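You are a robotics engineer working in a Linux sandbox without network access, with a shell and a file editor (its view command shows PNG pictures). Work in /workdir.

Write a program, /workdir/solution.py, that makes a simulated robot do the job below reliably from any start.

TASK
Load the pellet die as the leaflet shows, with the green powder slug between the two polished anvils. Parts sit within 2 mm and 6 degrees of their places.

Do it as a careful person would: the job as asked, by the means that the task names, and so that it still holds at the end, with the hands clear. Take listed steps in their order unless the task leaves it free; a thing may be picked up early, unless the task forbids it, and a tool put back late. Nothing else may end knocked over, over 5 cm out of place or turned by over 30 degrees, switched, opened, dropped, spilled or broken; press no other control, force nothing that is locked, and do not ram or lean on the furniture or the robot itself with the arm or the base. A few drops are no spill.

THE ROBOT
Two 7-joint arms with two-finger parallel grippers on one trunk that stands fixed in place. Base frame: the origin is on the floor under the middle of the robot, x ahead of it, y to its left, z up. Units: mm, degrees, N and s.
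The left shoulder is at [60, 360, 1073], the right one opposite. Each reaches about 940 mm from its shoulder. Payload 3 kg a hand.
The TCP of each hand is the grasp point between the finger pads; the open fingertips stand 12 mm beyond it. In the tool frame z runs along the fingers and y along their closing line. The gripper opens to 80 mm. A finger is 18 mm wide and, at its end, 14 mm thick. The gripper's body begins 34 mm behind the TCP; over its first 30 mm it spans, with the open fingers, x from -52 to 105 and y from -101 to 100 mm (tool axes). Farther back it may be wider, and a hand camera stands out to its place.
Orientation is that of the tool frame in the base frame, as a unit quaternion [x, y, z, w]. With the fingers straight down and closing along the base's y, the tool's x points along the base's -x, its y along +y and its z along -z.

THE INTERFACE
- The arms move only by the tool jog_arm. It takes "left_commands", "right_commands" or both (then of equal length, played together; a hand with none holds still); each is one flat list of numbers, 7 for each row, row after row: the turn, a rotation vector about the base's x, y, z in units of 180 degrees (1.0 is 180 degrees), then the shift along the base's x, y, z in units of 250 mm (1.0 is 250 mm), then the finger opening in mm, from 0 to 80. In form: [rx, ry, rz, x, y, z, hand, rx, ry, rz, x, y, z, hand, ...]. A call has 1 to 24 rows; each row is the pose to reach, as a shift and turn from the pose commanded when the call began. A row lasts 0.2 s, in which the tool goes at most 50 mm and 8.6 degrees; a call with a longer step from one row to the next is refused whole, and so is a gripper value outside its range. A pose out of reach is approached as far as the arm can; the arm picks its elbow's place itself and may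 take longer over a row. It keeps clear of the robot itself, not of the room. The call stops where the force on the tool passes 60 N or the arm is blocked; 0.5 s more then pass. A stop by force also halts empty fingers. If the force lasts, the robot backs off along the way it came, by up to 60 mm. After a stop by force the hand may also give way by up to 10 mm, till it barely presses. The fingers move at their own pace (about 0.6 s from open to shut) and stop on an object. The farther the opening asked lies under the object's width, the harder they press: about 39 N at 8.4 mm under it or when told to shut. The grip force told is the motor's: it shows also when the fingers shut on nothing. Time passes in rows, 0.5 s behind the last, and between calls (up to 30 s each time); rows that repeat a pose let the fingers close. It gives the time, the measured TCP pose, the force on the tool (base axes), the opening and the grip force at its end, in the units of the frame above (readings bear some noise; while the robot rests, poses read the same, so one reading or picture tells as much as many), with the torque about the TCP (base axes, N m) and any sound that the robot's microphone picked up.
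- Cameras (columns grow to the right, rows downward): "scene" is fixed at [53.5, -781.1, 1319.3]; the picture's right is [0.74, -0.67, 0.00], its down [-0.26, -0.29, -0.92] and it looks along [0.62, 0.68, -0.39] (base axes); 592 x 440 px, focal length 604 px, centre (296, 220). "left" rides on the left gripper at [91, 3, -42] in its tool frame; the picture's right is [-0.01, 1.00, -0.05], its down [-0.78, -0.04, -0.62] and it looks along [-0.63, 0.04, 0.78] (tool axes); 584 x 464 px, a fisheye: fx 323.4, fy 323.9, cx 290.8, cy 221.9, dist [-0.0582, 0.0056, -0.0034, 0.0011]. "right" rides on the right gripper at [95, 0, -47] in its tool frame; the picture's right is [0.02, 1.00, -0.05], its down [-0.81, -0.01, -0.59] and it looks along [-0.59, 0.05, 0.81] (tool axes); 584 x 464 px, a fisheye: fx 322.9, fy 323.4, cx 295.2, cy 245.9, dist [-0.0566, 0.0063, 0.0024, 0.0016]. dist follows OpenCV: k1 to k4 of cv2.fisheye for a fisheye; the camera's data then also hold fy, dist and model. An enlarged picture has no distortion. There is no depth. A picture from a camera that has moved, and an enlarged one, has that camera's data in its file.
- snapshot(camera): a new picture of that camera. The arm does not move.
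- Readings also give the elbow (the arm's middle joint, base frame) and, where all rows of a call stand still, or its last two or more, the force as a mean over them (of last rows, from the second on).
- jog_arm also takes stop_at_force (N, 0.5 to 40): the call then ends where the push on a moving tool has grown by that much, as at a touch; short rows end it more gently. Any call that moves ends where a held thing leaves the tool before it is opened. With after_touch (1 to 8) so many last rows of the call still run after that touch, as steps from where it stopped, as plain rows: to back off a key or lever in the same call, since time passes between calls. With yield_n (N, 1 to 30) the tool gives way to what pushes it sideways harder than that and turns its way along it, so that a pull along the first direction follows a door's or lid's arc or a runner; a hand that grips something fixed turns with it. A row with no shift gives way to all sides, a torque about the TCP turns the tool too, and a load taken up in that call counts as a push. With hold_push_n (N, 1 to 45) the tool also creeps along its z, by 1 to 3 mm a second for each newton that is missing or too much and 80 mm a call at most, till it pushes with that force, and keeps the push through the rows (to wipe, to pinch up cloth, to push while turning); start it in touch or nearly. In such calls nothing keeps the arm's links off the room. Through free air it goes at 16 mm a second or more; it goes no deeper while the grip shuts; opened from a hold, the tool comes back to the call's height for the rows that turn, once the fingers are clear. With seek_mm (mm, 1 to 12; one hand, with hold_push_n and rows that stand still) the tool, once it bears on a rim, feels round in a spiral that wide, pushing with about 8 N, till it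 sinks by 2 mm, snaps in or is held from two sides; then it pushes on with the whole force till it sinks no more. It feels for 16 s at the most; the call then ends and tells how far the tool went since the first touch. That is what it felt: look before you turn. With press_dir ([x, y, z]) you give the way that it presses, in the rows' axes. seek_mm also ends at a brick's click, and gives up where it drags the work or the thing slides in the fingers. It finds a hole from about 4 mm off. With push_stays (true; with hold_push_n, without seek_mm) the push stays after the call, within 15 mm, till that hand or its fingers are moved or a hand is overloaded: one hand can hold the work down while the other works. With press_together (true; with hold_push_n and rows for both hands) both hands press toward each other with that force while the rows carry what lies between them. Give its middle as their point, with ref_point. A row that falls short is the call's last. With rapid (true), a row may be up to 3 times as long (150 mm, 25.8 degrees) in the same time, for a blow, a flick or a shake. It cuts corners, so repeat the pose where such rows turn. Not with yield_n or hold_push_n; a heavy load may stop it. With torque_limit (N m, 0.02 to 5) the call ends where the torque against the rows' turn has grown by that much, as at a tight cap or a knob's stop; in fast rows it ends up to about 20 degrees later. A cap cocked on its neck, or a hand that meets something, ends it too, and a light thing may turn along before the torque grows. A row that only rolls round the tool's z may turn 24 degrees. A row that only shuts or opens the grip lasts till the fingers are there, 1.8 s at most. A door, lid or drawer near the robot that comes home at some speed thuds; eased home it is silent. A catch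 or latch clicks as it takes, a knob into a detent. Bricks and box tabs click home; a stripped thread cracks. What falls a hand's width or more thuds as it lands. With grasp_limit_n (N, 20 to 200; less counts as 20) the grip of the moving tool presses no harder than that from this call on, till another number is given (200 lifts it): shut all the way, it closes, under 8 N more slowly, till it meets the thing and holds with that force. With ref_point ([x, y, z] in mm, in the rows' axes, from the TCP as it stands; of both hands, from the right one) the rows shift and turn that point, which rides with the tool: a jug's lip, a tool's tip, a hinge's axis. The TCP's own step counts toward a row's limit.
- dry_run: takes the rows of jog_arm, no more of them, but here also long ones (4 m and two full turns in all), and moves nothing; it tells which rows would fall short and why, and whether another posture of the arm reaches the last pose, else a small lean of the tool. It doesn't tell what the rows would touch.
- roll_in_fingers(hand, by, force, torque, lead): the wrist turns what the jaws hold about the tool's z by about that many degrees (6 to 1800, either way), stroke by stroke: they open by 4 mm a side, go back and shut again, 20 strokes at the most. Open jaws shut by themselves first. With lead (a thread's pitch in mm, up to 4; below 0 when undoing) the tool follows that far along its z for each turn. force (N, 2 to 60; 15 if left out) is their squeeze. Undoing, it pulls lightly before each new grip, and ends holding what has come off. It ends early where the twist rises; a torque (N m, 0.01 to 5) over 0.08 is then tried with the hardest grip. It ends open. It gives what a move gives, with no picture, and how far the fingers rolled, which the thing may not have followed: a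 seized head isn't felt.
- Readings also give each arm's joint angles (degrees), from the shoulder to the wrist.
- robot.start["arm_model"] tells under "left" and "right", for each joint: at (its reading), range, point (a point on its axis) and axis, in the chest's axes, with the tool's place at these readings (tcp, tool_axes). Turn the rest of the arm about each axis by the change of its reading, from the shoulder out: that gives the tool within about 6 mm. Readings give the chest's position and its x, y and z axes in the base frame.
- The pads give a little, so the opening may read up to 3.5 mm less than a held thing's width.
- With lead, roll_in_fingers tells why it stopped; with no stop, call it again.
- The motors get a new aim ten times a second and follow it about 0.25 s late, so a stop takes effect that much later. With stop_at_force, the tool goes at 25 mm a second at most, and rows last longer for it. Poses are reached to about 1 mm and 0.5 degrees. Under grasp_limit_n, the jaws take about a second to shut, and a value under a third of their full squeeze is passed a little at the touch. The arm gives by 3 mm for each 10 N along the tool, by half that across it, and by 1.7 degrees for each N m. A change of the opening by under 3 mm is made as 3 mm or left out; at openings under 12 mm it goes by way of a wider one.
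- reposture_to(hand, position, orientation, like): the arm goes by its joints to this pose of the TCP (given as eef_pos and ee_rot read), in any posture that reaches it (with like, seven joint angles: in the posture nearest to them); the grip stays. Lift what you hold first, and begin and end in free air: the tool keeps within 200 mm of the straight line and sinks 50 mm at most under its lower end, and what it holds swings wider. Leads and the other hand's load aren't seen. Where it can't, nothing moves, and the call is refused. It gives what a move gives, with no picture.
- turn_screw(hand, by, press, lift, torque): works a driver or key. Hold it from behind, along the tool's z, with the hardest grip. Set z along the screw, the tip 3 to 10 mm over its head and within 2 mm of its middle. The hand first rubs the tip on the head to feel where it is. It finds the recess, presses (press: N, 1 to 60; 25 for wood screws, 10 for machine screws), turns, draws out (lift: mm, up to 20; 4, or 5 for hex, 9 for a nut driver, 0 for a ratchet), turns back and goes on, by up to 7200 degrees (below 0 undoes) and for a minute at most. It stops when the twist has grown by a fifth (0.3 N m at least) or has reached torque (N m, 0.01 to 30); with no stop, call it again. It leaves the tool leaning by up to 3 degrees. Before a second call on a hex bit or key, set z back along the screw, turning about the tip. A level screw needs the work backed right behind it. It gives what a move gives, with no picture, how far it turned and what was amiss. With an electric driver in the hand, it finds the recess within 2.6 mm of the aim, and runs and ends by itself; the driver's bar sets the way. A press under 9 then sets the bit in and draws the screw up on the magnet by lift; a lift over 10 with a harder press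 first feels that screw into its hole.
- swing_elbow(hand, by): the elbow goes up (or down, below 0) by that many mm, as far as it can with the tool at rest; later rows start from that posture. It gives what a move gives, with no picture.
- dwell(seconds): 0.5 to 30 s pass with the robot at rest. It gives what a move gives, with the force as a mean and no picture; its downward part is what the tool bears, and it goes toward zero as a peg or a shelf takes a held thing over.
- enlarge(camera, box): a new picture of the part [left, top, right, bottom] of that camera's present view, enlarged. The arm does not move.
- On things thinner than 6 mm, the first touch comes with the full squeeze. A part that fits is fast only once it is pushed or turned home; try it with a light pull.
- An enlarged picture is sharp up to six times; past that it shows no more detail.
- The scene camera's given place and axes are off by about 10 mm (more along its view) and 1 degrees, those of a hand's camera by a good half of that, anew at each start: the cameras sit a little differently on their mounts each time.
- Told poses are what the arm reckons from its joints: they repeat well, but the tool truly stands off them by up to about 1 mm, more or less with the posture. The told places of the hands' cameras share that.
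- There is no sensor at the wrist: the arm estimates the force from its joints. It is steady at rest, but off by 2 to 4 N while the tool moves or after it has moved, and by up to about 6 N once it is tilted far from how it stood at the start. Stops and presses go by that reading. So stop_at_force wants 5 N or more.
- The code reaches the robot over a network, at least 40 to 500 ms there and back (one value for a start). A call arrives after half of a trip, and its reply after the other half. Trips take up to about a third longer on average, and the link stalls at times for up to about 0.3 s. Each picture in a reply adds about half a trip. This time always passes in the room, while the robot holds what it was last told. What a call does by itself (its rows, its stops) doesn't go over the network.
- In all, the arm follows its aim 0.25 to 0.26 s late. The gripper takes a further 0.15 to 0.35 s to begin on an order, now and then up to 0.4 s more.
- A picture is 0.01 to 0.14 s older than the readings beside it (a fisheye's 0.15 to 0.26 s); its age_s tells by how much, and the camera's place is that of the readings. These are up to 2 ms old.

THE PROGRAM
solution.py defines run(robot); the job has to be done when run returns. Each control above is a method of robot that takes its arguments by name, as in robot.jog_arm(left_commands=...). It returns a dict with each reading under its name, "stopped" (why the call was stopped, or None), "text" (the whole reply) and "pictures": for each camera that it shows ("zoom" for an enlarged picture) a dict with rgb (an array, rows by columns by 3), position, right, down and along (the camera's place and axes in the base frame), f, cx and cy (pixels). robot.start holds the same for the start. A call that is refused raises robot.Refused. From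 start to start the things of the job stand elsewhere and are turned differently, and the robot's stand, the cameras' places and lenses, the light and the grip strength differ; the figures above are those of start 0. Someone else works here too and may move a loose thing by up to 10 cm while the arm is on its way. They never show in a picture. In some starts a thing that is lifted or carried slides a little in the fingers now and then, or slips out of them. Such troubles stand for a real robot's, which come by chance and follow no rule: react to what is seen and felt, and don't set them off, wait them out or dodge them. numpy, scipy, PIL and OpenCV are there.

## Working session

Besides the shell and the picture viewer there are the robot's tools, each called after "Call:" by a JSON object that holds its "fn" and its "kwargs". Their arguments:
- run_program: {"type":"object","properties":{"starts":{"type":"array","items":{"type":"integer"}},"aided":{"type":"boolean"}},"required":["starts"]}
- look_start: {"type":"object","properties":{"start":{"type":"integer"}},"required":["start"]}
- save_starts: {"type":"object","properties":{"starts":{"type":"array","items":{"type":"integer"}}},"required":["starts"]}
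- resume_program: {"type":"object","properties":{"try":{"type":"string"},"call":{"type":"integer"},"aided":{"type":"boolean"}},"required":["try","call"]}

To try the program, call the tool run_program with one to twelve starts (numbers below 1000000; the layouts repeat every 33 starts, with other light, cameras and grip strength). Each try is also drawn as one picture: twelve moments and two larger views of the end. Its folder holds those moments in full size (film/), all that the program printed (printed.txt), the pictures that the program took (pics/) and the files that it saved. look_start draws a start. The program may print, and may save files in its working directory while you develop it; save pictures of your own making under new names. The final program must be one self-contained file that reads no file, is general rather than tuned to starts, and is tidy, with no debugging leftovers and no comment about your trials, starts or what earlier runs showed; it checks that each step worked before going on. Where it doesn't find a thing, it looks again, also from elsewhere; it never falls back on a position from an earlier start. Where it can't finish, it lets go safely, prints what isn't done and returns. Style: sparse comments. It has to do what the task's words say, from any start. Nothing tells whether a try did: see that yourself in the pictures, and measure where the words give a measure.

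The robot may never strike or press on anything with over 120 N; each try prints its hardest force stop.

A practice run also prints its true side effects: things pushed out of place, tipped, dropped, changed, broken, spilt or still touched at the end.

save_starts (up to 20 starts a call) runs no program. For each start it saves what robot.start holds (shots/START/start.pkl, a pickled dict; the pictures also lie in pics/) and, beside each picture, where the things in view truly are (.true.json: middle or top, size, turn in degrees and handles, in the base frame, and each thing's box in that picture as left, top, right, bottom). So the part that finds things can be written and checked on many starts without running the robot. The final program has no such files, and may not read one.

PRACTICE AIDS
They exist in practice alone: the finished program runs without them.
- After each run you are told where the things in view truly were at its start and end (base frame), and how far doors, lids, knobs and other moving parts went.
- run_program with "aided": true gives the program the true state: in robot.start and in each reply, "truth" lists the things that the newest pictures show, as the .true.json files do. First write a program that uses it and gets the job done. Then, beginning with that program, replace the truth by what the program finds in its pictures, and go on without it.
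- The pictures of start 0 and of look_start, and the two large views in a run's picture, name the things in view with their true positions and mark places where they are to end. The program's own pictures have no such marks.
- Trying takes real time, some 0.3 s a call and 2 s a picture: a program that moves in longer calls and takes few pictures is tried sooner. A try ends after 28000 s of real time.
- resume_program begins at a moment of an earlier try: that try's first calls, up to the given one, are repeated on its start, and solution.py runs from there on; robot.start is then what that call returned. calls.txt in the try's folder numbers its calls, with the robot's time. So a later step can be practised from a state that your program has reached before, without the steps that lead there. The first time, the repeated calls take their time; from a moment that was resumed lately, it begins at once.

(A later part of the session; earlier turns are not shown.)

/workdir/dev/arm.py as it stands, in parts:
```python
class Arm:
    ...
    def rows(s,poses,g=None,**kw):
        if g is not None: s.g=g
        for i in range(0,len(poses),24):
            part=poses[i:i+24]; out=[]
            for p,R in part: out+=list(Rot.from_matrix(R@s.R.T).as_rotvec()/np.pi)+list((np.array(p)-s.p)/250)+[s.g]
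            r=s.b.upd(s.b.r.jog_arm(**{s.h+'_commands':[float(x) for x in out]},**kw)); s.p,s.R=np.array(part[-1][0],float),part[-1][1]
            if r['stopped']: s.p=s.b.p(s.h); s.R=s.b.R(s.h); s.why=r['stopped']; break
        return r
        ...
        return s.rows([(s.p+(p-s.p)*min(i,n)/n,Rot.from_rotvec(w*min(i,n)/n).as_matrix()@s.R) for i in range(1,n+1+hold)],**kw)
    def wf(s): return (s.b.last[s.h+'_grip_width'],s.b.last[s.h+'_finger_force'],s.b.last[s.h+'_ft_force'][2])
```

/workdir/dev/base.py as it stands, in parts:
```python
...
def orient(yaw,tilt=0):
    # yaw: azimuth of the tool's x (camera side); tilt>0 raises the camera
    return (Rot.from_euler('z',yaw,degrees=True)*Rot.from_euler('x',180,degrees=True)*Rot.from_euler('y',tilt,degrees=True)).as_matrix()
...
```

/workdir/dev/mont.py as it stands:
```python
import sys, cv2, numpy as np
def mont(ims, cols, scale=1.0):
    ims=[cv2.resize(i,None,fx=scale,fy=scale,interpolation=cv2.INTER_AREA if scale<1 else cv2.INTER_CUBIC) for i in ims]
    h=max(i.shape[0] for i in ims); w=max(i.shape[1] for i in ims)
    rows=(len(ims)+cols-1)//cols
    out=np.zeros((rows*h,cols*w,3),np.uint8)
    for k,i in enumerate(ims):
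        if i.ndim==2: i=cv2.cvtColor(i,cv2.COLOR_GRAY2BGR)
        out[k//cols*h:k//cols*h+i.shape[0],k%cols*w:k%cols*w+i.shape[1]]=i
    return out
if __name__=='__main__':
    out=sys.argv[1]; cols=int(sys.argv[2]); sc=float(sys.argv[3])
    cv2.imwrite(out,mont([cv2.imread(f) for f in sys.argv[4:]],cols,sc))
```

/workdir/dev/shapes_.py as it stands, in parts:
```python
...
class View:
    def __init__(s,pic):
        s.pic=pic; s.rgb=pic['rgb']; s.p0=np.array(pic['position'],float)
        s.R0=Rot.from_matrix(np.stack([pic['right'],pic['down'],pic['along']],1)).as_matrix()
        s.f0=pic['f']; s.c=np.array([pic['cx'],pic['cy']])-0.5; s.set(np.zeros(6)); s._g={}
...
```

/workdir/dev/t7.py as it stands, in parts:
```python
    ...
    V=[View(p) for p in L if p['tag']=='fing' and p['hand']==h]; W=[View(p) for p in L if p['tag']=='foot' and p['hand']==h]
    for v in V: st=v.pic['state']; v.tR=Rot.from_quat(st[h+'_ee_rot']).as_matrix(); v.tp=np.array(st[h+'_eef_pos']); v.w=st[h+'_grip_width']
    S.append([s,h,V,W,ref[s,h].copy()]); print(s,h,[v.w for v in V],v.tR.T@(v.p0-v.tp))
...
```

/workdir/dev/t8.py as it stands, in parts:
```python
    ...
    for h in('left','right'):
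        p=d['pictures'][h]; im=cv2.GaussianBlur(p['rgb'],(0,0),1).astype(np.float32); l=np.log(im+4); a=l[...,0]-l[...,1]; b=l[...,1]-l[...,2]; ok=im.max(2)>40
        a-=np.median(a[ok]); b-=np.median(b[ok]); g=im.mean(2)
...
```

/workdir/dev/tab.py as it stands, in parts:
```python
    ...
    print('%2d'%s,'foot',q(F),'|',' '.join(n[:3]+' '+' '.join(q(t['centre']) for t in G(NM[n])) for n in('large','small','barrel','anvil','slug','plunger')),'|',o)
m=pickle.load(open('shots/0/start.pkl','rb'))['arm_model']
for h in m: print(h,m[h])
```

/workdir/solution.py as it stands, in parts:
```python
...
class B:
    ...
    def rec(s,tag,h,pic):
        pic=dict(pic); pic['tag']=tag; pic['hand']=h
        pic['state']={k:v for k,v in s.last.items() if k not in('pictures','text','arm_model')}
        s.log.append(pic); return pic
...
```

View /workdir/dev/m1.png

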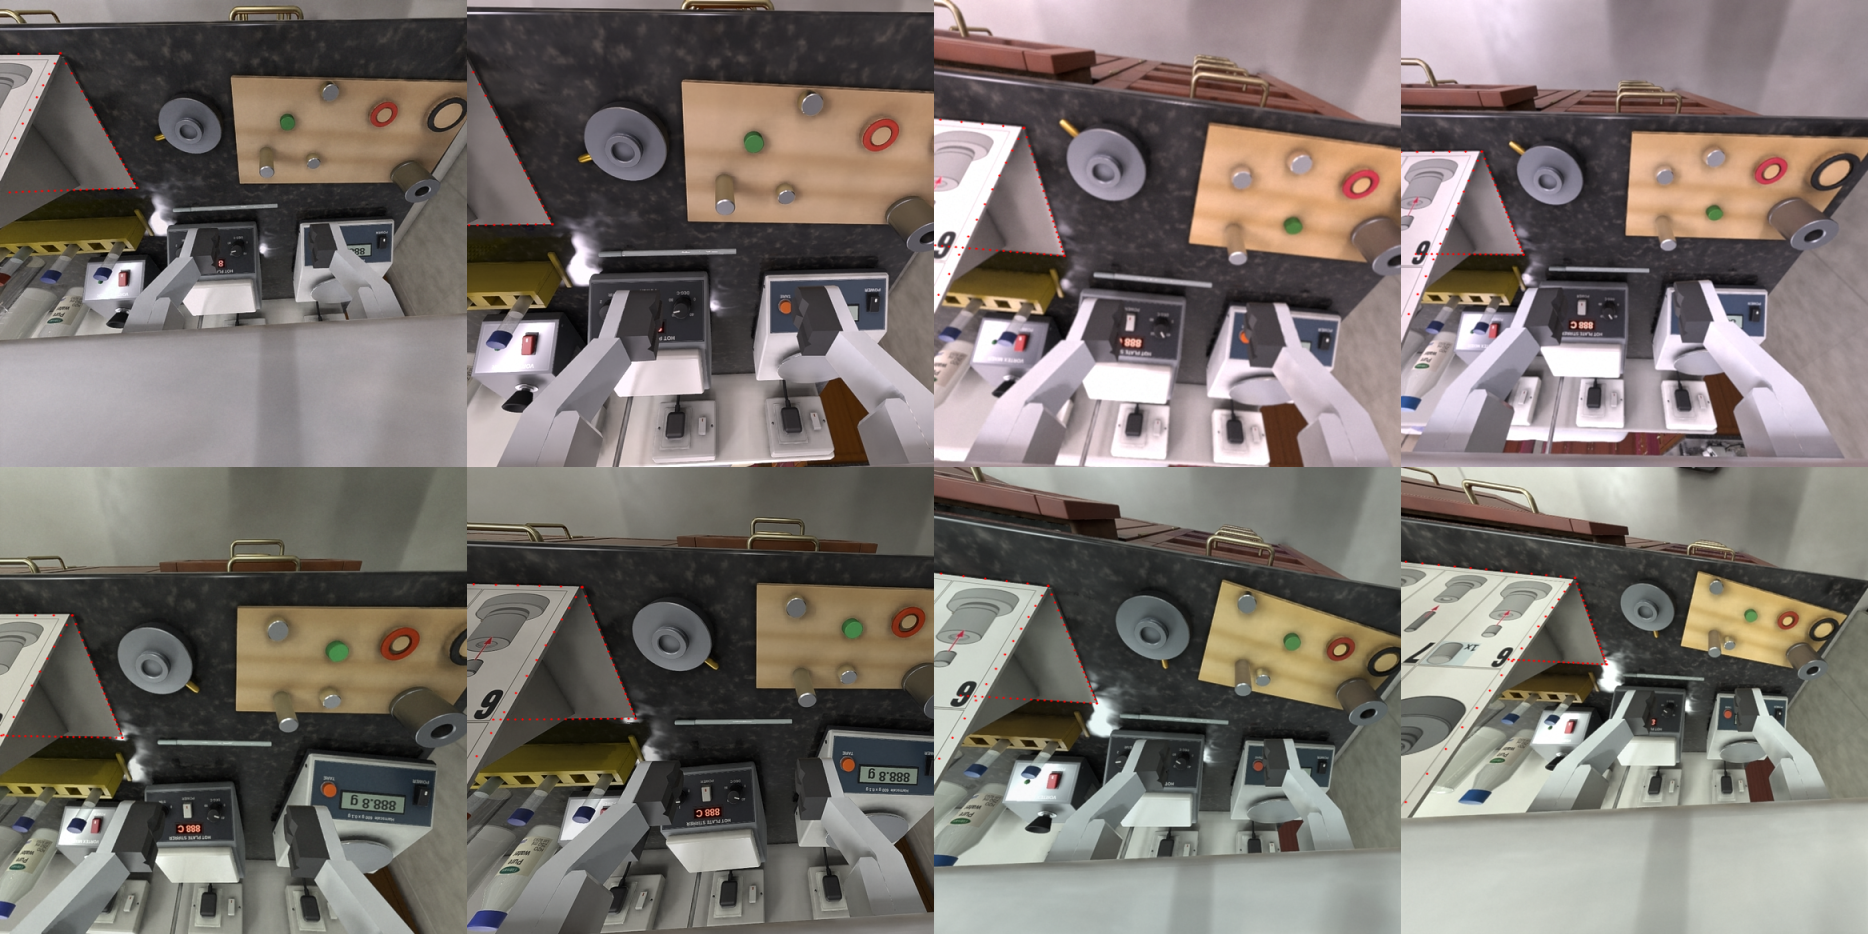

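```bash
mkdir -p /workdir/dev/src && cd /workdir/dev/src && cat > a_head.py <<'EOF'
"""Loads the pellet die: large ring, anvil, barrel, slug, anvil, plunger, small ring.

A hand pose is [x, y, z, yaw, lean, roll]: yaw is the bearing of the camera's side and lean raises
that side. A part pose is the middle of its underside and its tilts about the base's x and y.
"""
import functools
import itertools
from collections import namedtuple

import cv2
import numpy as np
from scipy.optimize import least_squares
from scipy.spatial.transform import Rotation

UP = np.array([0., 0., 1.])
RISE = np.array([0., 0., 1., 0., 0., 0.])


def pin(radius, height, chamfer):
    return [(0, 0), (radius - chamfer, 0), (radius, chamfer), (radius, height - chamfer),
            (radius - chamfer, height), (0, height)]


def ring(inner, outer):
    return [(inner + 1.4, 0), (outer - 1.5, 0), (outer, 1.45), (outer, 3.55),
            (outer - 1.5, 5), (inner + 1.4, 5), (inner, 3.6), (inner, 1.4)]


# Outlines as (radius, height) at nominal size; their common scale is measured.
PROFILES = {
    'foot': [(0, 0), (39, 0), (40, 1), (40, 19), (39, 20), (17, 20), (17, 25.4), (16.5, 26), (17, 26.5),
             (17, 30.5), (16.5, 31), (11.15, 31), (10.2, 30.1), (10.2, 26.9), (11.1, 26), (0, 26)],
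    'small ring': ring(10.25, 17),
    'slug': pin(9.6, 12, .8),
    'barrel': [(17.5, 0), (24.6, 0), (25, .4), (25, 6), (24.6, 6.4), (25, 6.8), (25, 47.5), (24.5, 48),
               (11.4, 48), (10.25, 46.8), (10.25, 6), (17.5, 6)],
    'large ring': ring(17.25, 24),
    'plunger': pin(9.95, 50, 1.2),
    'anvil': pin(9.95, 16, .85),
}
RADIUS = {name: max(r for r, _ in profile) for name, profile in PROFILES.items()}
HEIGHT = {name: max(z for _, z in profile) for name, profile in PROFILES.items()}
COLOUR = {'small ring': 'red', 'slug': 'green', 'large ring': 'dark'}
RINGS = ('large ring', 'small ring')

# Heights of the part's underside over the foot's: when looked at, at first touch, when let go and
# when seated. tips is the height of the fingertips over the part's underside.
Step = namedtuple('Step', 'name hover entry release seat tips')
STEPS = (
    Step('large ring', 58, 31, 21.5, 20, .6),
    Step('anvil', 56, 31, 26.3, 25.9, 7),
    Step('barrel', 92, 42, 24.4, 24.2, 28),
    Step('slug', 96, 72.2, 68.7, 41.4, 4.8),
    Step('anvil', 96, 72.2, 66, 53.2, 7.6),
    Step('plunger', 100, 72.2, 69, 68.7, 30),
    Step('small ring', 136, 118.7, 84, 72.3, .6),
)

BENCH_GUESS = 850
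BOARD_SIZE = np.array([300., 150.])
BOARD_THICKNESS = 10
PEDESTAL_HEIGHT = 8
LEAFLET_DEPTH = 193
LEAFLET_TOP = np.array([186., 0., 265.])

# Straight edges of one shut finger, in tool axes.
FINGER_EDGES = np.array([
    [(8.48, 9.54, 10.9), (8.92, 9.38, -5.5)], [(9.2, 8.06, -5.84), (-9.2, 8.06, -5.84)],
    [(8.82, 14.24, 9.19), (8.65, 14.42, -5.31)], [(8.78, 15.59, -5.63), (10.43, 25.41, -22.85)],
    [(-9.2, 8.06, -5.84), (-10.41, 17.18, -21.75)], [(7.03, -.09, 11.09), (6.32, 14.05, 11.69)],
    [(-8.72, 0, -5.36), (-8.92, 9.38, -5.5)], [(8.72, 0, -5.36), (8.92, 9.38, -5.5)]])
# Boxes (low corner, high corner) in tool axes, mirrored in y.
FINGER_BOXES = np.array([
    [(-9, 0, 4), (9, 16, 12)], [(-9, 0, -6), (9, 19, 4)], [(-10.5, 0, -34), (10.5, 26.5, -6)]])
HAND_BOXES = np.array([
    [(-32, -104, -100), (32, 104, -34)], [(-53, -18, -87), (-30, 18, -43)],
    [(70, -24, -66), (112, 24, -23)], [(30, -14, -112), (95, 14, -50)],
    [(-46, -46, -160), (46, 46, -100)], [(0, -85, -145), (85, 85, -110)]], float)
# The wrist's boxes have their x toward the shoulder.
WRIST_BOXES = np.array([[(-52, -55, -265), (150, 55, -150)], [(35, -125, -265), (260, 125, -155)]], float)
WRIST_BACK, WRIST_ASIDE, ARM_LENGTH = 207, 88, 719
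LEANS = (0, -8, 10, -15, 18, 25, 32)


class Setback(Exception):
    """A step went wrong in a way that a new look and a new try may mend."""


def unit(vectors):
    return vectors / np.maximum(np.linalg.norm(vectors, axis=-1, keepdims=True), 1e-9)


def heading(degrees):
    angle = np.radians(degrees)
    return np.stack([np.cos(angle), np.sin(angle), 0 * angle], -1)


def bearing(vectors):
    return np.degrees(np.arctan2(vectors[..., 1], vectors[..., 0]))


def wrapped(degrees, period=360):
    return (degrees + period / 2) % period - period / 2


def circle(radius, height, count):
    return radius * heading(np.arange(count) * 360 / count) + height * UP


def grid(spans, step):
    axes = [step * np.arange(-int(span / step), int(span / step) + 1) for span in spans]
    return np.stack(np.meshgrid(*axes, indexing='ij'), -1).reshape(-1, len(spans))


def corners(box):
    return np.array(list(itertools.product(*np.transpose(box))))


def orientation(poses):
    angles = np.asarray(poses)[..., 3:] * [1, -1, 1] + [0, 0, 180]
    return Rotation.from_euler('ZYX', angles, degrees=True).as_matrix()


def attitude(pose):
    return cv2.Rodrigues(np.radians([pose[3], pose[4], 0.]))[0]


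def upright(position):
    return np.r_[position[:3], 0., 0.]


def tilt(pose):
    return np.hypot(pose[3], pose[4])


EOF
cat > b_vision.py <<'EOF'
class View:
    """A picture without distortion, with its camera's place in the base frame."""

    def __init__(self, rgb, eye, axes, focal, centre):
        self.rgb, self.eye, self.axes, self.focal, self.centre = rgb, eye, axes, focal, centre
        self.clear = np.zeros(rgb.shape[:2], np.uint8)
        self.clear[4:-4, 4:-4] = 1
        self.tensors = {}

    def project(self, points):
        local = (points - self.eye) @ self.axes
        return self.centre + self.focal * local[..., :2] / np.maximum(local[..., 2:], 1)

    def pixel_size(self, point):
        return (point[:3] - self.eye) @ self.axes[:, 2] / self.focal

    def hide(self, points):
        cv2.fillConvexPoly(self.clear, cv2.convexHull(self.project(points).astype(np.int32)), 0)

    @staticmethod
    def sample(image, pixels):
        table = np.clip(pixels, -9, 9999).astype(np.float32).reshape(-1, pixels.shape[-2], 2)
        return cv2.remap(image, table, None, cv2.INTER_LINEAR).reshape(pixels.shape[:-1] + image.shape[2:])

    @functools.cached_property
    def colours(self):
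        smooth = cv2.GaussianBlur(self.rgb, (0, 0), 1).astype(np.float32)
        grey, log = smooth.mean(2), np.log(smooth + 4)
        lit = (self.clear > 0) & (grey >= np.percentile(grey[self.clear > 0], 30))
        red, yellow = (d - np.median(d[lit]) for d in (log[..., 0] - log[..., 1], log[..., 1] - log[..., 2]))
        bright = grey > .4 * np.percentile(grey[lit], 85)
        wood = bright & (red + yellow > .17) & (red > .02) & (red < .28) & (yellow > red - .03) & (yellow < .7)
        masks = {'wood': wood, 'red': (red > .35) & (red > yellow), 'green': (red < -.25) & (red + yellow < .4),
                 'dark': ~bright & (abs(red) < .25), 'steel': (red + yellow < .17) & (abs(red) < .25)}
        return dict({name: mask.astype(np.float32) for name, mask in masks.items()}, grey=grey)

    def normals(self, points, tangents):
        pixels = self.project(points)
        return pixels, unit(self.project(points + .1 * tangents) - pixels)[..., ::-1] * [-1, 1]

    def edges(self, pixels, normals, blur):
        """The contrast across and along the expected edges."""
        if blur not in self.tensors:
            smooth = cv2.GaussianBlur(self.rgb.astype(np.float32), (0, 0), blur)
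            gx, gy = (cv2.Sobel(smooth, cv2.CV_32F, a, 1 - a, scale=blur / 8) for a in (1, 0))
            total = np.ones((1, 3), np.float32)
            self.tensors[blur] = cv2.merge([cv2.transform(p, total) for p in (gx * gx, gx * gy, gy * gy)])
        xx, xy, yy = np.moveaxis(self.sample(self.tensors[blur], pixels), -1, 0)
        nx, ny = np.moveaxis(normals.astype(np.float32), -1, 0)
        across = nx * nx * xx + 2 * nx * ny * xy + ny * ny * yy
        return np.sqrt(abs(across)), np.sqrt(abs(xx + yy - across))

    def match(self, points, tangents, shifts, blur):
        """For each shift of the points, their summed edge evidence and how many of them are in sight."""
        normals, sums = self.normals(points, tangents)[1], []
        for part in np.array_split(shifts, len(shifts) // 2000 + 1):
            pixels = self.project(points + part[:, None])
            across, along = self.edges(pixels, normals, blur)
            edge, seen = np.maximum(across - 1.5 * along, 0), self.sample(self.clear, pixels)
            sums.append([(seen * edge / (edge + 4)).sum(1), seen.sum(1)])
        return np.concatenate(sums, 1)

    def snap(self, points, tangents, reach):
        """Which points are in sight, which have an edge within reach (pixels), and those edges."""
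        pixels, normals = self.normals(points, tangents)
        steps = np.arange(-np.ceil(reach) - 1, np.ceil(reach) + 2)
        across, along = self.edges(pixels[:, None] + steps[:, None] * normals[:, None], normals[:, None], 1)
        mid = across[:, 1:-1]
        peaks = (mid >= across[:, :-2]) & (mid > across[:, 2:]) & (mid > 2) & (mid > 2 * along[:, 1:-1])
        best = (peaks * np.sqrt(mid) * np.exp(-(steps[1:-1] / reach) ** 2)).argmax(1)
        before, peak, after = (across[np.arange(len(best)), best + i] for i in range(3))
        offset = steps[best + 1] + .5 * (before - after) / np.minimum(before - 2 * peak + after, -1e-6)
        seen = self.sample(self.clear, pixels) > 0
        found = seen & peaks.any(1)
        return seen, found, (pixels + offset[:, None] * normals)[found], normals[found]


def mounted(picture, mount):
    """The camera's eye and axes, corrected by the mount's shift and turn."""
    axes = Rotation.from_matrix(np.stack([picture[key] for key in ('right', 'down', 'along')], 1)).as_matrix()
    return picture['position'] + axes @ mount[:3], axes @ cv2.Rodrigues(np.radians(mount[3:]))[0]


def fisheye(lens, rays):
    radial = np.hypot(rays[..., 0], rays[..., 1]) + 1e-9
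    angle = np.arctan2(radial, rays[..., 2])
    bent = angle * np.polyval([*lens['dist'][::-1], 1], angle * angle) / radial
    return rays[..., :2] * bent[..., None] * [lens['f'], lens['fy']] + [lens['cx'], lens['cy']]


@functools.lru_cache(None)
def section(layers):
    """The filled half section of a stack, in tenths of a millimetre."""
    image = np.zeros((1400, 500), np.uint8)
    for name, height in layers:
        polygon = np.round((np.array(PROFILES[name]) + [0, height + 5]) * 160).astype(np.int32)
        cv2.fillPoly(image, [polygon], 1, shift=4)
    return cv2.erode(image, np.ones((3, 3), np.uint8))


class Shape:
    """A stack of (name, height) layers; those before `first` only hide the others."""

    def __init__(self, layers, scale, first=0):
        self.layers, self.scale, self.first = tuple(layers), scale, first

    def outline(self, view, pose, spacing):
        """Points and tangents of the edges that the view can see, in the shape's own axes."""
        eye = (view.eye - pose[:3]) @ attitude(pose) / self.scale
        points, tangents = [], []
        for name, height in self.layers[self.first:]:
            profile = PROFILES[name]
            for (r, z), (next_r, next_z) in zip(profile, profile[1:] + profile[:1]):
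                if r > 0:
                    points.append(circle(r, height + z, int(2 * np.pi * r / spacing)))
                    tangents.append(np.cross(UP, points[-1]) / r)
                if 0 < r == next_r and next_z - z > 3:
                    for side in np.degrees(np.arccos(r / max(r, np.hypot(*eye[:2])))) * np.array([-1, 1]):
                        levels = height + np.arange(z + 1, next_z - .9, spacing / 2)
                        points.append(r * heading(bearing(eye) + side) + levels[:, None] * UP)
                        tangents.append(np.tile(UP, (len(levels), 1)))
        points, tangents = np.concatenate(points), np.concatenate(tangents)
        rays = points[:, None] + np.r_[.3:3:.3, 3:20, 20:130:3][:, None] * unit(eye - points)[:, None]
        column = np.clip(np.round(np.hypot(rays[..., 0], rays[..., 1]) * 10), 0, 499).astype(int)
        row = np.clip(np.round((rays[..., 2] + 5) * 10), 0, 1399).astype(int)
        free = ~section(self.layers)[row, column].any(1)
        free[0] |= not free.any()
        return points[free] * self.scale, tangents[free]

    def search(self, views, pose, shifts, blur, spacing=3):
        """The best of the shifted poses and its score from 0 to 1."""
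        turn, sums, count = attitude(pose), 0, 0
        for view in views:
            points, tangents = self.outline(view, pose, spacing)
            sums = sums + view.match(points @ turn.T + pose[:3], tangents @ turn.T, shifts, blur)
            count += len(points)
        scores = sums[0] / np.maximum(sums[1], .4 * count)
        return pose + np.r_[shifts[scores.argmax()], 0, 0], scores.max()

    def fit(self, views, pose, rise=.6, tip=.01, stretch=1e-5, reaches=(3, 2, 1.5)):
        """The refined pose and the share of the outline that has an edge.

        rise, tip and stretch tell how far the height, the tilt and the scale may well be off.
        """
        prior, slack = np.r_[pose, 1.], np.array([20, 20, rise, tip, tip, stretch])
        state, share = prior.copy(), 0
        for reach in reaches:
            turn, matches, seen_count = attitude(state), [], 0
            for view in views:
                points, tangents = self.outline(view, state, 1.2)
                seen, found, edge, normals = view.snap(state[5] * points @ turn.T + state[:3],
                                                       tangents @ turn.T, reach)
                matches.append((view, points[found], edge, normals))
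                seen_count += max(seen.sum(), .3 * len(seen))
            count = sum(len(match[1]) for match in matches)
            share = count / seen_count
            if count < 12:
                return pose, 0

            def errors(x):
                turned = attitude(x).T * x[5]
                gaps = np.concatenate([((v.project(p @ turned + x[:3]) - e) * n).sum(1) for v, p, e, n in matches])
                soft = np.sign(gaps) * np.sqrt(np.log1p((4 * gaps / reach) ** 2))
                return np.r_[soft * np.sqrt(12 / count), (x - prior) / slack]
            state = state + least_squares(lambda d: errors(state + d), np.zeros(6), method='lm', max_nfev=80).x
        if stretch > 1e-3:
            self.scale *= state[5]
        return state[:5], share

    def locate(self, view, pose, span, rise=.6):
        """Finds the shape in one view, within span of the pose and at about its height."""
        pixel = view.pixel_size(pose)
        coarse, _ = self.search([view], pose, grid((span, span, 0), 3 * pixel), 2.5)
        ray = unit(coarse[:3] - view.eye)
        depths = grid((2.5 * rise / abs(ray[2]),), 5 * pixel) * ray
        fine, _ = self.search([view], coarse, (grid((9 * pixel, 9 * pixel, 0), pixel)[:, None] + depths).reshape(-1, 3), 1)
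        return self.fit([view], fine, rise)


EOF
cat > c_arm.py <<'EOF'
class Arm:
    def __init__(self, robot, side):
        self.robot, self.side, self.readings = robot, side, dict(robot.start)
        self.mount, self.calibrated = np.zeros(6), False
        self.opening = round(self.width)
        self.pose = np.array([0, 0, 0, 180., 0, 0])
        self.pose = self.measured()
        self.lens = robot.start['pictures'].get(side) or robot.snapshot(camera=side)['pictures'][side]
        self.lens_pose = self.pose.copy()

        model = robot.start['arm_model'][side]
        self.shoulder = np.add(model['point'][0], robot.start['chest position'])
        twist = (bearing(np.array(model['tool_axes'][0])) - bearing(np.subtract(model['tcp'], model['point'][0]))) % 360
        ends = twist + np.sign(model['axis'][6][2]) * (np.array(model['range'][6]) - model['at'][6])
        self.twists = np.arange(ends.min() + 12, ends.max() - 11, 8)
        self.rest = np.r_[self.shoulder + [300, 40 * np.sign(self.shoulder[1]), 130], 180, 0, 0]

    @property
    def width(self):
        return self.readings[self.side + '_grip_width']

    @property
    def squeeze(self):
        return self.readings[self.side + '_finger_force']

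    def measured(self):
        angles = Rotation.from_quat(self.readings[self.side + '_ee_rot']).as_euler('ZYX', degrees=True)
        angles = self.pose[3:] + wrapped(angles * [1, -1, 1] - [0, 0, 180] - self.pose[3:])
        return np.r_[self.readings[self.side + '_eef_pos'], angles]

    def from_tool(self, points):
        pose = self.measured()
        return pose[:3] + np.asarray(points) @ orientation(pose).T

    def follow(self, poses, opening=None, **limits):
        """Plays the poses as rows and returns why they were stopped, if they were."""
        if opening is not None:
            self.opening = int(np.clip(round(opening), 0, 80))
        for start in range(0, len(poses), 24):
            part = np.array(poses[start:start + 24])
            turns = Rotation.from_matrix(orientation(part) @ orientation(self.pose).T).as_rotvec() / np.pi
            rows = np.c_[turns, (part[:, :3] - self.pose[:3]) / 250, np.full(len(part), self.opening)]
            reply = self.robot.jog_arm(**{self.side + '_commands': rows.ravel().tolist()}, **limits)
            self.readings.update(reply)
            if reply['stopped']:
                #D say('STOP', reply['stopped'], self.measured(), 'aim', part[-1], reply[self.side + '_ft_force'], self.width, self.squeeze)
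                self.pose = part[len(part) // 2]
                self.pose = self.measured()
                return reply['stopped']
            self.pose = part[-1]
        return None

    def move(self, pose, speed=40, opening=None, rest=0, **limits):
        return self.follow([*path([self.pose, pose], speed)] + [pose] * rest, opening, **limits)

    def grip(self, opening):
        self.follow([self.pose] * 3, opening)

    def settle(self, pose, speed=15):
        """Goes to a pose in free air and takes out what the arm is off by."""
        for _ in range(3):
            if self.move(pose, speed, rest=1):
                continue
            miss = self.measured() - pose
            off = abs(miss) > .7
            if not off.any():
                return
            #D say('settle miss', miss)
            if abs(miss).max() > 12:
                break
            self.pose = pose + off * np.r_[np.round(miss[:3]), miss[3:]]
        if abs(self.measured() - pose).max() > 1.5:
            self.pose = self.measured()
            raise Setback('the hand did not get to its place')

    def camera(self, poses):
        """Where the camera's eye and axes would be at these poses."""
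        eye, axes = mounted(self.lens, self.mount)
        turn = orientation(poses) @ orientation(self.lens_pose).T
        return poses[..., :3] + turn @ (eye - self.lens_pose[:3]), turn @ axes

    def enlarge(self, point, radius):
        eye, axes = self.camera(self.measured())
        rows, columns = self.lens['rgb'].shape[:2]
        half = min(self.lens['f'] * np.arctan(radius / np.linalg.norm(point - eye)), rows / 2 - 1)
        x, y = np.clip(fisheye(self.lens, (point - eye) @ axes), half, [columns - half, rows - half])
        reply = self.robot.enlarge(camera=self.side, box=[int(v) for v in (x - half, y - half, x + half, y + half)])
        self.readings.update(reply)
        picture = reply['pictures']['zoom']
        centre = np.array([picture['cx'], picture['cy']]) - .5
        return View(picture['rgb'], *mounted(picture, self.mount), picture['f'], centre), picture

    def hide_hand(self, view):
        for box, side in itertools.product(FINGER_BOXES, (-1, 1)):
            view.hide(self.from_tool((corners(box) + [0, self.width / 2, 0]) * [1, side, 1]))
        view.hide(self.from_tool(corners([(-32, -104, -36), (18, 104, -34)])))
        #D record(self, view)
        return view

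    def zoom(self, point, radius):
        return self.hide_hand(self.enlarge(point[:3], radius)[0])

    def top_view(self, size=900, focal=290):
        """The whole fisheye picture, redrawn as if the camera looked straight down."""
        reply = self.robot.snapshot(camera=self.side)
        self.readings.update(reply)
        picture = reply['pictures'][self.side]
        eye, axes = mounted(picture, self.mount)
        down = np.diag([1., -1., -1.])
        rays = np.dstack([*np.meshgrid(*[np.arange(size) - size / 2] * 2), np.full((size, size), focal)])
        rays = rays @ down @ axes
        pixels = fisheye(picture, rays) - .5
        view = View(View.sample(picture['rgb'], pixels), eye, down, focal, np.full(2, size / 2))
        inside = (pixels > 3).all(2) & (pixels < np.array(picture['rgb'].shape[1::-1]) - 4).all(2)
        view.clear &= inside & (unit(rays)[..., 2] > .6)
        return self.hide_hand(view)

    def finger_edges(self):
        starts, spans = FINGER_EDGES[:, :1], FINGER_EDGES[:, 1:] - FINGER_EDGES[:, :1]
        points = (starts + np.linspace(.12, .88, 12)[:, None] * spans).reshape(-1, 3) + [0, self.width / 2, 0]
        tangents = np.repeat(unit(spans[:, 0]), 12, 0)
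        points, tangents = (np.r_[half, half * [1, -1, 1]] for half in (points, tangents))
        return self.from_tool(points), tangents @ orientation(self.measured()).T

    def calibrate(self):
        """Finds how the camera really sits on the hand from pictures of the fingers."""
        self.mount = np.zeros(6)
        self.grip(24)
        view, _ = self.enlarge(self.from_tool([0, 0, -6]), 70)
        points, tangents = self.finger_edges()
        for spans, step, blur in (((20, 20, 27), 1.5, 3), ((2, 2, 5), .4, 1.5)):
            shifts = self.mount[:3] + grid(spans, step)
            self.mount[:3] = shifts[view.match(points[::2], tangents[::2], -shifts @ view.axes.T, blur)[0].argmax()]
        shots = [(*self.enlarge(self.from_tool([0, 0, -5]), 38), points, tangents)]
        self.grip(80)
        shots += [(*self.enlarge(self.from_tool([3, y, -4]), 22), *self.finger_edges()) for y in (-51, 51)]

        def errors(mount):
            gaps = []
            for (view, picture, points, _), (_, found, edge, normals) in zip(shots, snaps):
                view.eye, view.axes = mounted(picture, mount)
                gaps.append(((view.project(points[found]) - edge) * normals).sum(1))
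            return np.r_[np.concatenate(gaps), mount[3:]]
        for reach in (14, 8, 4, 2.5, 2.5):
            snaps = [view.snap(points, tangents, reach) for view, _, points, tangents in shots]
            self.mount = least_squares(errors, self.mount, loss='cauchy', f_scale=reach / 4).x
            close = abs(errors(self.mount)) < 1
        self.calibrated = close.sum() > .45 * sum(snap[0].sum() for snap in snaps)
        #D say('mount', self.side, self.mount, close.sum() / sum(snap[0].sum() for snap in snaps))

    def spare_reach(self, poses):
        """How much farther the arm could stretch; negative where a pose is out of reach."""
        along = orientation(poses)[..., 2]
        span = poses[..., :3] - WRIST_BACK * along - self.shoulder
        axial = (span * along).sum(-1)
        radial = np.linalg.norm(span - axial[..., None] * along, axis=-1)
        twist = poses[..., 3] - bearing(poses[..., :3] - self.shoulder)
        turnable = (twist > self.twists[0] - 6) & (twist < self.twists[-1] + 6)
        return np.where(turnable, ARM_LENGTH - np.hypot(axial, radial - WRIST_ASIDE), -1)

    def clearance(self, poses, opening, obstacles):
        """At each pose, the least gap between the hand and the obstacles (x, y, z, radius)."""
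        turns = orientation(poses)
        along = turns[..., 2]
        sideways = unit(np.cross(along, self.shoulder - poses[:, :3]))
        wrist = np.stack([np.cross(sideways, along), sideways, along], -1)
        offsets = (obstacles[:, :3] - poses[:, None, :3]).astype(np.float32)
        gaps = np.inf
        for axes, boxes in ((turns, np.r_[FINGER_BOXES + [0, opening / 2, 0], HAND_BOXES]), (wrist, WRIST_BOXES)):
            x, y, z = np.ascontiguousarray(np.moveaxis(offsets @ axes.astype(np.float32), -1, 0))
            for low, high in boxes.astype(np.float32):
                outside = sum((v - np.clip(v, a, b)) ** 2 for v, a, b in zip((x, abs(y), z), low, high))
                gaps = np.minimum(gaps, outside)
        return (np.sqrt(gaps) - obstacles[:, 3]).min(1, initial=99)


def path(waypoints, speed):
    """Poses along the waypoints, at most speed (mm) and 8 degrees apart."""
    poses = []
    for start, end in zip(waypoints, waypoints[1:]):
        count = np.ceil(max(np.linalg.norm(end[:3] - start[:3]) / speed, np.linalg.norm(end[3:] - start[3:]) / 8))
        poses.extend(np.linspace(start, end, int(count) + 1)[1:])
    return np.array(poses or waypoints[-1:])


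def grasp(position, yaw, lean, tips):
    """The hand's pose on an upright part, with the fingers' lowest corner `tips` over its underside."""
    yaw = np.asarray(yaw, float)
    cos, sin, pad = np.cos(np.radians(lean)), np.sin(np.radians(lean)), -lean / 8
    tcp = position[:3] - (pad * cos + 9 * sin) * heading(yaw) + (tips + 12 * cos + 8.5 * abs(sin)) * UP
    return np.concatenate([tcp, np.stack([yaw, 0 * yaw + lean, 0 * yaw], -1)], -1)


EOF
python3 - <<'EOF'
import sys
exec(open('a_head.py').read())
sys.path.insert(0,'..'); from base import orient
print(abs(orientation([0,0,0,130,20,0])-orient(130,20)).max(), abs(orientation([0,0,0,130,20,7])-orient(130,20)@Rotation.from_euler('x',7,degrees=True).as_matrix()).max(), orient(0,20).round(2)); print(sys.version)
EOF
```

```text
3.3306690738754696e-16 1.1102230246251565e-16 [[ 0.94  0.    0.34]
 [ 0.   -1.   -0.  ]
 [ 0.34  0.   -0.94]]
3.13.15 (main, Aug  5 2026, 12:25:43) [GCC 15.3.0]
```

```bash
cd /workdir/dev/src && cat > d_bench.py <<'EOF'
class Part:
    def __init__(self, name, pose):
        self.name, self.pose = name, pose


def column(pose, radius, height):
    """An upright cylinder as obstacle points."""
    rims = [circle(radius, z, int(radius) + 4) for z in np.arange(height, 0, -14)]
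    points = np.concatenate(rims + [circle(radius / 2, height, 4)]) @ attitude(pose).T + pose[:3]
    return np.c_[points, np.full(len(points), 2.)]


def wood_maps(views, cells):
    pixels = [view.project(cells) for view in views]
    seen = np.array([view.sample(view.clear, p) > 0 for view, p in zip(views, pixels)])
    return np.array([view.sample(view.colours['wood'], p) for view, p in zip(views, pixels)]) * seen, seen


def peaks(cells, scores, count, apart):
    found, scores = [], scores.copy()
    for _ in range(count):
        found.append(cells[scores.argmax()])
        scores[np.linalg.norm((cells - found[-1])[:, :2], axis=1) < apart] = -1
    return found


class Bench:
    """What has been seen of the things on the bench."""

    def __init__(self):
        self.level, self.scale = BENCH_GUESS, 1.
        self.board = self.board_axes = self.board_size = self.die = None
        self.layers = [('foot', 0)]
        self.parts, self.posts, self.doubts = [], {}, []
        self.leaflet = np.zeros((0, 4))

    def shape(self, name):
        return Shape(self.layers if name == 'foot' else [(name, 0)], self.scale)

    def on_board(self, points, inset=0):
        return (abs((points[..., :3] - self.board) @ self.board_axes)[..., :2] < self.board_size / 2 - inset).all(-1)

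    def around_board(self, margin, step):
        """Cells on the board and on the bench around it, each at the height of its surface."""
        cells = grid((*self.board_size / 2 + margin, 0), step) @ self.board_axes.T + self.board
        cells[~self.on_board(cells), 2] = self.level
        return cells

    def post(self, name):
        return self.board + self.board_axes @ self.posts[name]

    def obstacles(self, *without):
        k, clouds = self.scale, [self.leaflet]
        clouds += [column(p.pose, RADIUS[p.name] * k, HEIGHT[p.name] * k) for p in self.parts if p not in without]
        for name in self.posts:
            if not any(np.linalg.norm(p.pose[:2] - self.post(name)[:2]) < 15 for p in without if p != 'die'):
                clouds.append(column(upright(self.post(name)), RADIUS[name] * .95, PEDESTAL_HEIGHT + 3))
        if self.die is not None and 'die' not in without:
            clouds += [column(upright(self.die[:3] + z * k * UP), RADIUS[name] * k, HEIGHT[name] * k)
                       for name, z in self.layers]
        return np.concatenate(clouds)

    def find_board(self, views):
        step = 2
        cells = grid((450, 600, 0), step).reshape(451, 601, 3) + [620, 0, self.level + BOARD_THICKNESS]
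        wood, seen = wood_maps(views, cells)
        mask = (wood.sum(0) > .7 * seen.sum(0)).astype(np.uint8)
        mask = cv2.morphologyEx(mask, cv2.MORPH_OPEN, np.ones((3, 3), np.uint8))
        mask = cv2.morphologyEx(mask, cv2.MORPH_CLOSE, np.ones((5, 5), np.uint8))
        best, most = None, .2
        for contour in cv2.findContours(mask, cv2.RETR_EXTERNAL, cv2.CHAIN_APPROX_SIMPLE)[0]:
            sides = np.sort(cv2.minAreaRect(contour)[1])[::-1] * step
            likeness = cv2.contourArea(contour) * step ** 2 / np.maximum(sides, BOARD_SIZE).prod()
            if likeness > most:
                best, most = contour, likeness
        if best is None:
            return False
        inside = cells[cv2.drawContours(np.zeros_like(mask), [best], 0, 1, cv2.FILLED) > 0]
        rim = cells[tuple(cv2.convexHull(best)[:, 0, ::-1].T)]
        sides = np.roll(rim, 1, 0) - rim
        angles = np.arange(0, 90, .5)
        yaw = angles[(np.linalg.norm(sides, axis=1) * np.exp(-wrapped(bearing(sides) - angles[:, None], 90) ** 2 / 8)).sum(1).argmax()]
        if np.ptp(inside @ heading(yaw)) < np.ptp(inside @ heading(yaw + 90)):
            yaw += 90
        if self.board_axes is not None and heading(yaw) @ self.board_axes[:, 0] < 0:
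            yaw += 180
        axes = np.stack([heading(yaw), heading(yaw + 90), UP], 1)
        low, high = np.percentile(inside @ axes, [1.5, 98.5], axis=0)
        size = (high - low)[:2] / .97
        #D say('board', axes @ (low + high) / 2, yaw, size, most, board_truth())
        if self.posts and abs(size - self.board_size).max() > 12:
            return False
        self.board, self.board_axes, self.board_size = axes @ (low + high) / 2, axes, size
        return True

    def find_level(self, views):
        """The height at which the views agree best on where the wood is."""
        cells = grid((200, 120, 0), 2).reshape(201, 121, 3) @ self.board_axes.T + self.board

        def disagreement(rise):
            wood, seen = wood_maps(views, cells + rise * UP)
            return wood.std(0)[seen.all(0)].sum() / (1 + wood.mean(0)[seen.all(0)].sum())
        self.level += min(range(-40, 41, 2), key=disagreement)

    def colour_share(self, name, views, positions, pose=np.zeros(5)):
        top = [r for r, z in PROFILES[name] if z == HEIGHT[name]]
        face = circle(32, 20, 8) if name == 'foot' else circle(np.mean(top), HEIGHT[name], 8)
        right = seen = 0
        for view in views:
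            pixels = view.project(positions[:, None] + face @ attitude(pose).T * self.scale)
            clear = view.sample(view.clear, pixels)
            right = right + (clear * view.sample(view.colours[COLOUR.get(name, 'steel')], pixels)).sum(1)
            seen = seen + clear.sum(1)
        return right / np.maximum(seen, 3)

    def likely_cells(self, name, views, cells):
        """The cells at which the views show a rim of the part's size and colour."""
        rim = circle(RADIUS[name] - .4, max(z for r, z in PROFILES[name] if r == RADIUS[name]), 20) * self.scale
        edges, seen = sum(view.match(rim + cells.mean(0), unit(np.cross(UP, rim)), cells - cells.mean(0), 1.5)
                          for view in views)
        scores = edges / (seen + 8)
        best = np.argsort(scores)[-3000:]
        return peaks(cells[best], scores[best] * (.3 + self.colour_share(name, views, cells[best])), 8, 6)

    def weigh(self, name, views, pose, rise):
        """The best fit near the pose and how well the views bear it out."""
        shape = self.shape(name)
        pose, score = shape.search(views, pose, grid((4, 4, rise), 1), 1)
        score *= .3 + .7 * self.colour_share(name, views, pose[None, :3], pose)[0]
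        return score * .8 ** sum(np.linalg.norm(pose[:2] - doubt) < 6 for doubt in self.doubts), pose

    def find(self, name, views, cells, rise=2):
        fits = [self.weigh(name, views, upright(cell), rise) for cell in self.likely_cells(name, views, cells)]
        #D say('find', name, np.sort([f[0] for f in fits])[::-1][:4] * 100, err(name, max(fits, key=lambda fit: fit[0])[1], self.scale))
        return max(fits, key=lambda fit: fit[0])

    def find_foot(self, views):
        """Finds the bare foot, whose scale is not known yet."""
        cells, fits = self.around_board(230, 3), []
        cells = cells[~self.on_board(cells, -25)]
        for self.scale in np.arange(.9, 1.12, .04):
            fits.append((*self.find('foot', views, cells, 5), self.scale))
        score, die, self.scale = max(fits, key=lambda fit: fit[0])
        if score > .2:
            self.die = die
        return score > .2

    def find_die(self, views):
        score, die = self.weigh('foot', views, self.die, 1)
        #D say('weigh die', score, err('foot', die, self.scale))
        if score < .3:
            cells = self.around_board(300, 2)
            score, die = self.find('foot', views, cells[np.linalg.norm((cells - self.die[:3])[:, :2], axis=1) < 140])
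        if score > .2:
            self.die = die
        return score > .2

    def find_parts(self, views):
        """Confirms the loose parts where they were and searches for those that are not there."""
        wanted = [step.name for step in STEPS[len(self.layers) - 1:]]
        known, self.parts = self.parts, []
        for part in known:
            score, pose = self.weigh(part.name, views, part.pose, 1)
            #D say('weigh', part.name, score, err(part.name, pose, self.scale))
            if score > .3:
                part.pose = np.r_[pose[:2], part.pose[2:]]
                self.parts.append(part)
                wanted.remove(part.name)
        for name in sorted(wanted, key=list(PROFILES).index):
            cells = self.around_board(220, 2)
            for other, pose in [('foot', self.die)] + [(part.name, part.pose) for part in self.parts]:
                gap = np.linalg.norm(cells[:, :2] - pose[:2], axis=1) / self.scale
                cells = cells[gap > RADIUS[other] + RADIUS[name] - 3]
            if name in RINGS:
                cells[self.on_board(cells), 2] += PEDESTAL_HEIGHT / 2
            for area in (self.on_board(cells), ~self.on_board(cells)):
                score, pose = self.find(name, views, cells[area], 6 if name in RINGS else 2)
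                if score > .3:
                    self.parts.append(Part(name, pose))
                    if name in RINGS and name not in self.posts:
                        self.posts[name] = (pose[:3] - self.board) @ self.board_axes * [1, 1, 0]
                    break

    def find_leaflet(self, views):
        """Fits the end of the leaflet's easel that is next to the die, by its bright edges."""
        outward = self.board_axes[:, 0] * np.sign((self.die[:3] - self.board) @ self.board_axes[:, 0])
        run = np.linspace(.06, .94, 8)[:, None]
        edges = np.concatenate([run * [LEAFLET_DEPTH, 0, 0], run * LEAFLET_TOP * .45, run * [0, 70, 0],
                                run[::2] * [0, 40, 0] + [LEAFLET_DEPTH, 0, 0]]) + 2 * UP
        inward = np.repeat([[0, 1, 0], [0, 1, 0], [.6, 0, .8], [-1, 0, 0]], [8, 8, 8, 4], 0)

        def best_fit(yaws, side, cells, gap):
            fits = []
            for yaw in yaws:
                axes, sums, count = np.stack([heading(yaw + 90 * side), heading(yaw), UP]), 0, 0
                for view in views:
                    pixels = [view.project(cells[:, None] + (edges + way * inward) @ axes) for way in (gap, -gap)]
                    inner, outer = (view.sample(view.colours['grey'], p) for p in pixels)
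                    seen = view.sample(view.clear, pixels[0]) * view.sample(view.clear, pixels[1])
                    sums = sums + (seen * np.clip(5 * (inner - outer) / (inner + outer + 20), -.3, 1)).sum(1)
                    count = count + seen.sum(1)
                scores = sums / (count + 15)
                fits.append((scores.max(), yaw, side, cells[scores.argmax()], axes))
            return max(fits, key=lambda fit: fit[0])
        cells = grid((120, 220, 0), 5) @ self.board_axes.T + self.die[:3] + 150 * outward
        rough = [best_fit(bearing(outward) + np.arange(-27, 28, 3), side, cells, 5) for side in (-1, 1)]
        fine = [best_fit(yaw + np.arange(-3, 3.1, .5), side, corner + grid((7, 7, 0), 1), 2)
                for _, yaw, side, corner, _ in rough]
        score, _, _, corner, axes = max(fine, key=lambda fit: fit[0])
        #D say('leaflet', [f[0] for f in fine], corner + np.array([96.5, 210, 0]) @ axes, bearing(axes[1]), leaflet_truth())
        if score > .35:
            slope = np.linspace(0, 1, 41)[:, None] * LEAFLET_TOP
            panel = [slope] + [slope[i % 2::2] + [0, y, 0] for i, y in enumerate((15, 30, 50, 75, 100, 130, 160))]
            strut = np.linspace([LEAFLET_DEPTH, 60, 0], .7 * LEAFLET_TOP + [0, 60, 0], 12)
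            points = np.concatenate(panel + [strut, (strut + [0, 60, 0]) / 2]) @ axes + corner
            self.leaflet = np.c_[points, np.full(len(points), 7.)]
        return score > .35


EOF
cat > e_job.py <<'EOF'
Plan = namedtuple('Plan', 'cost arm part lean pick_yaw place_yaw spot')


def shortfall(margin, wanted):
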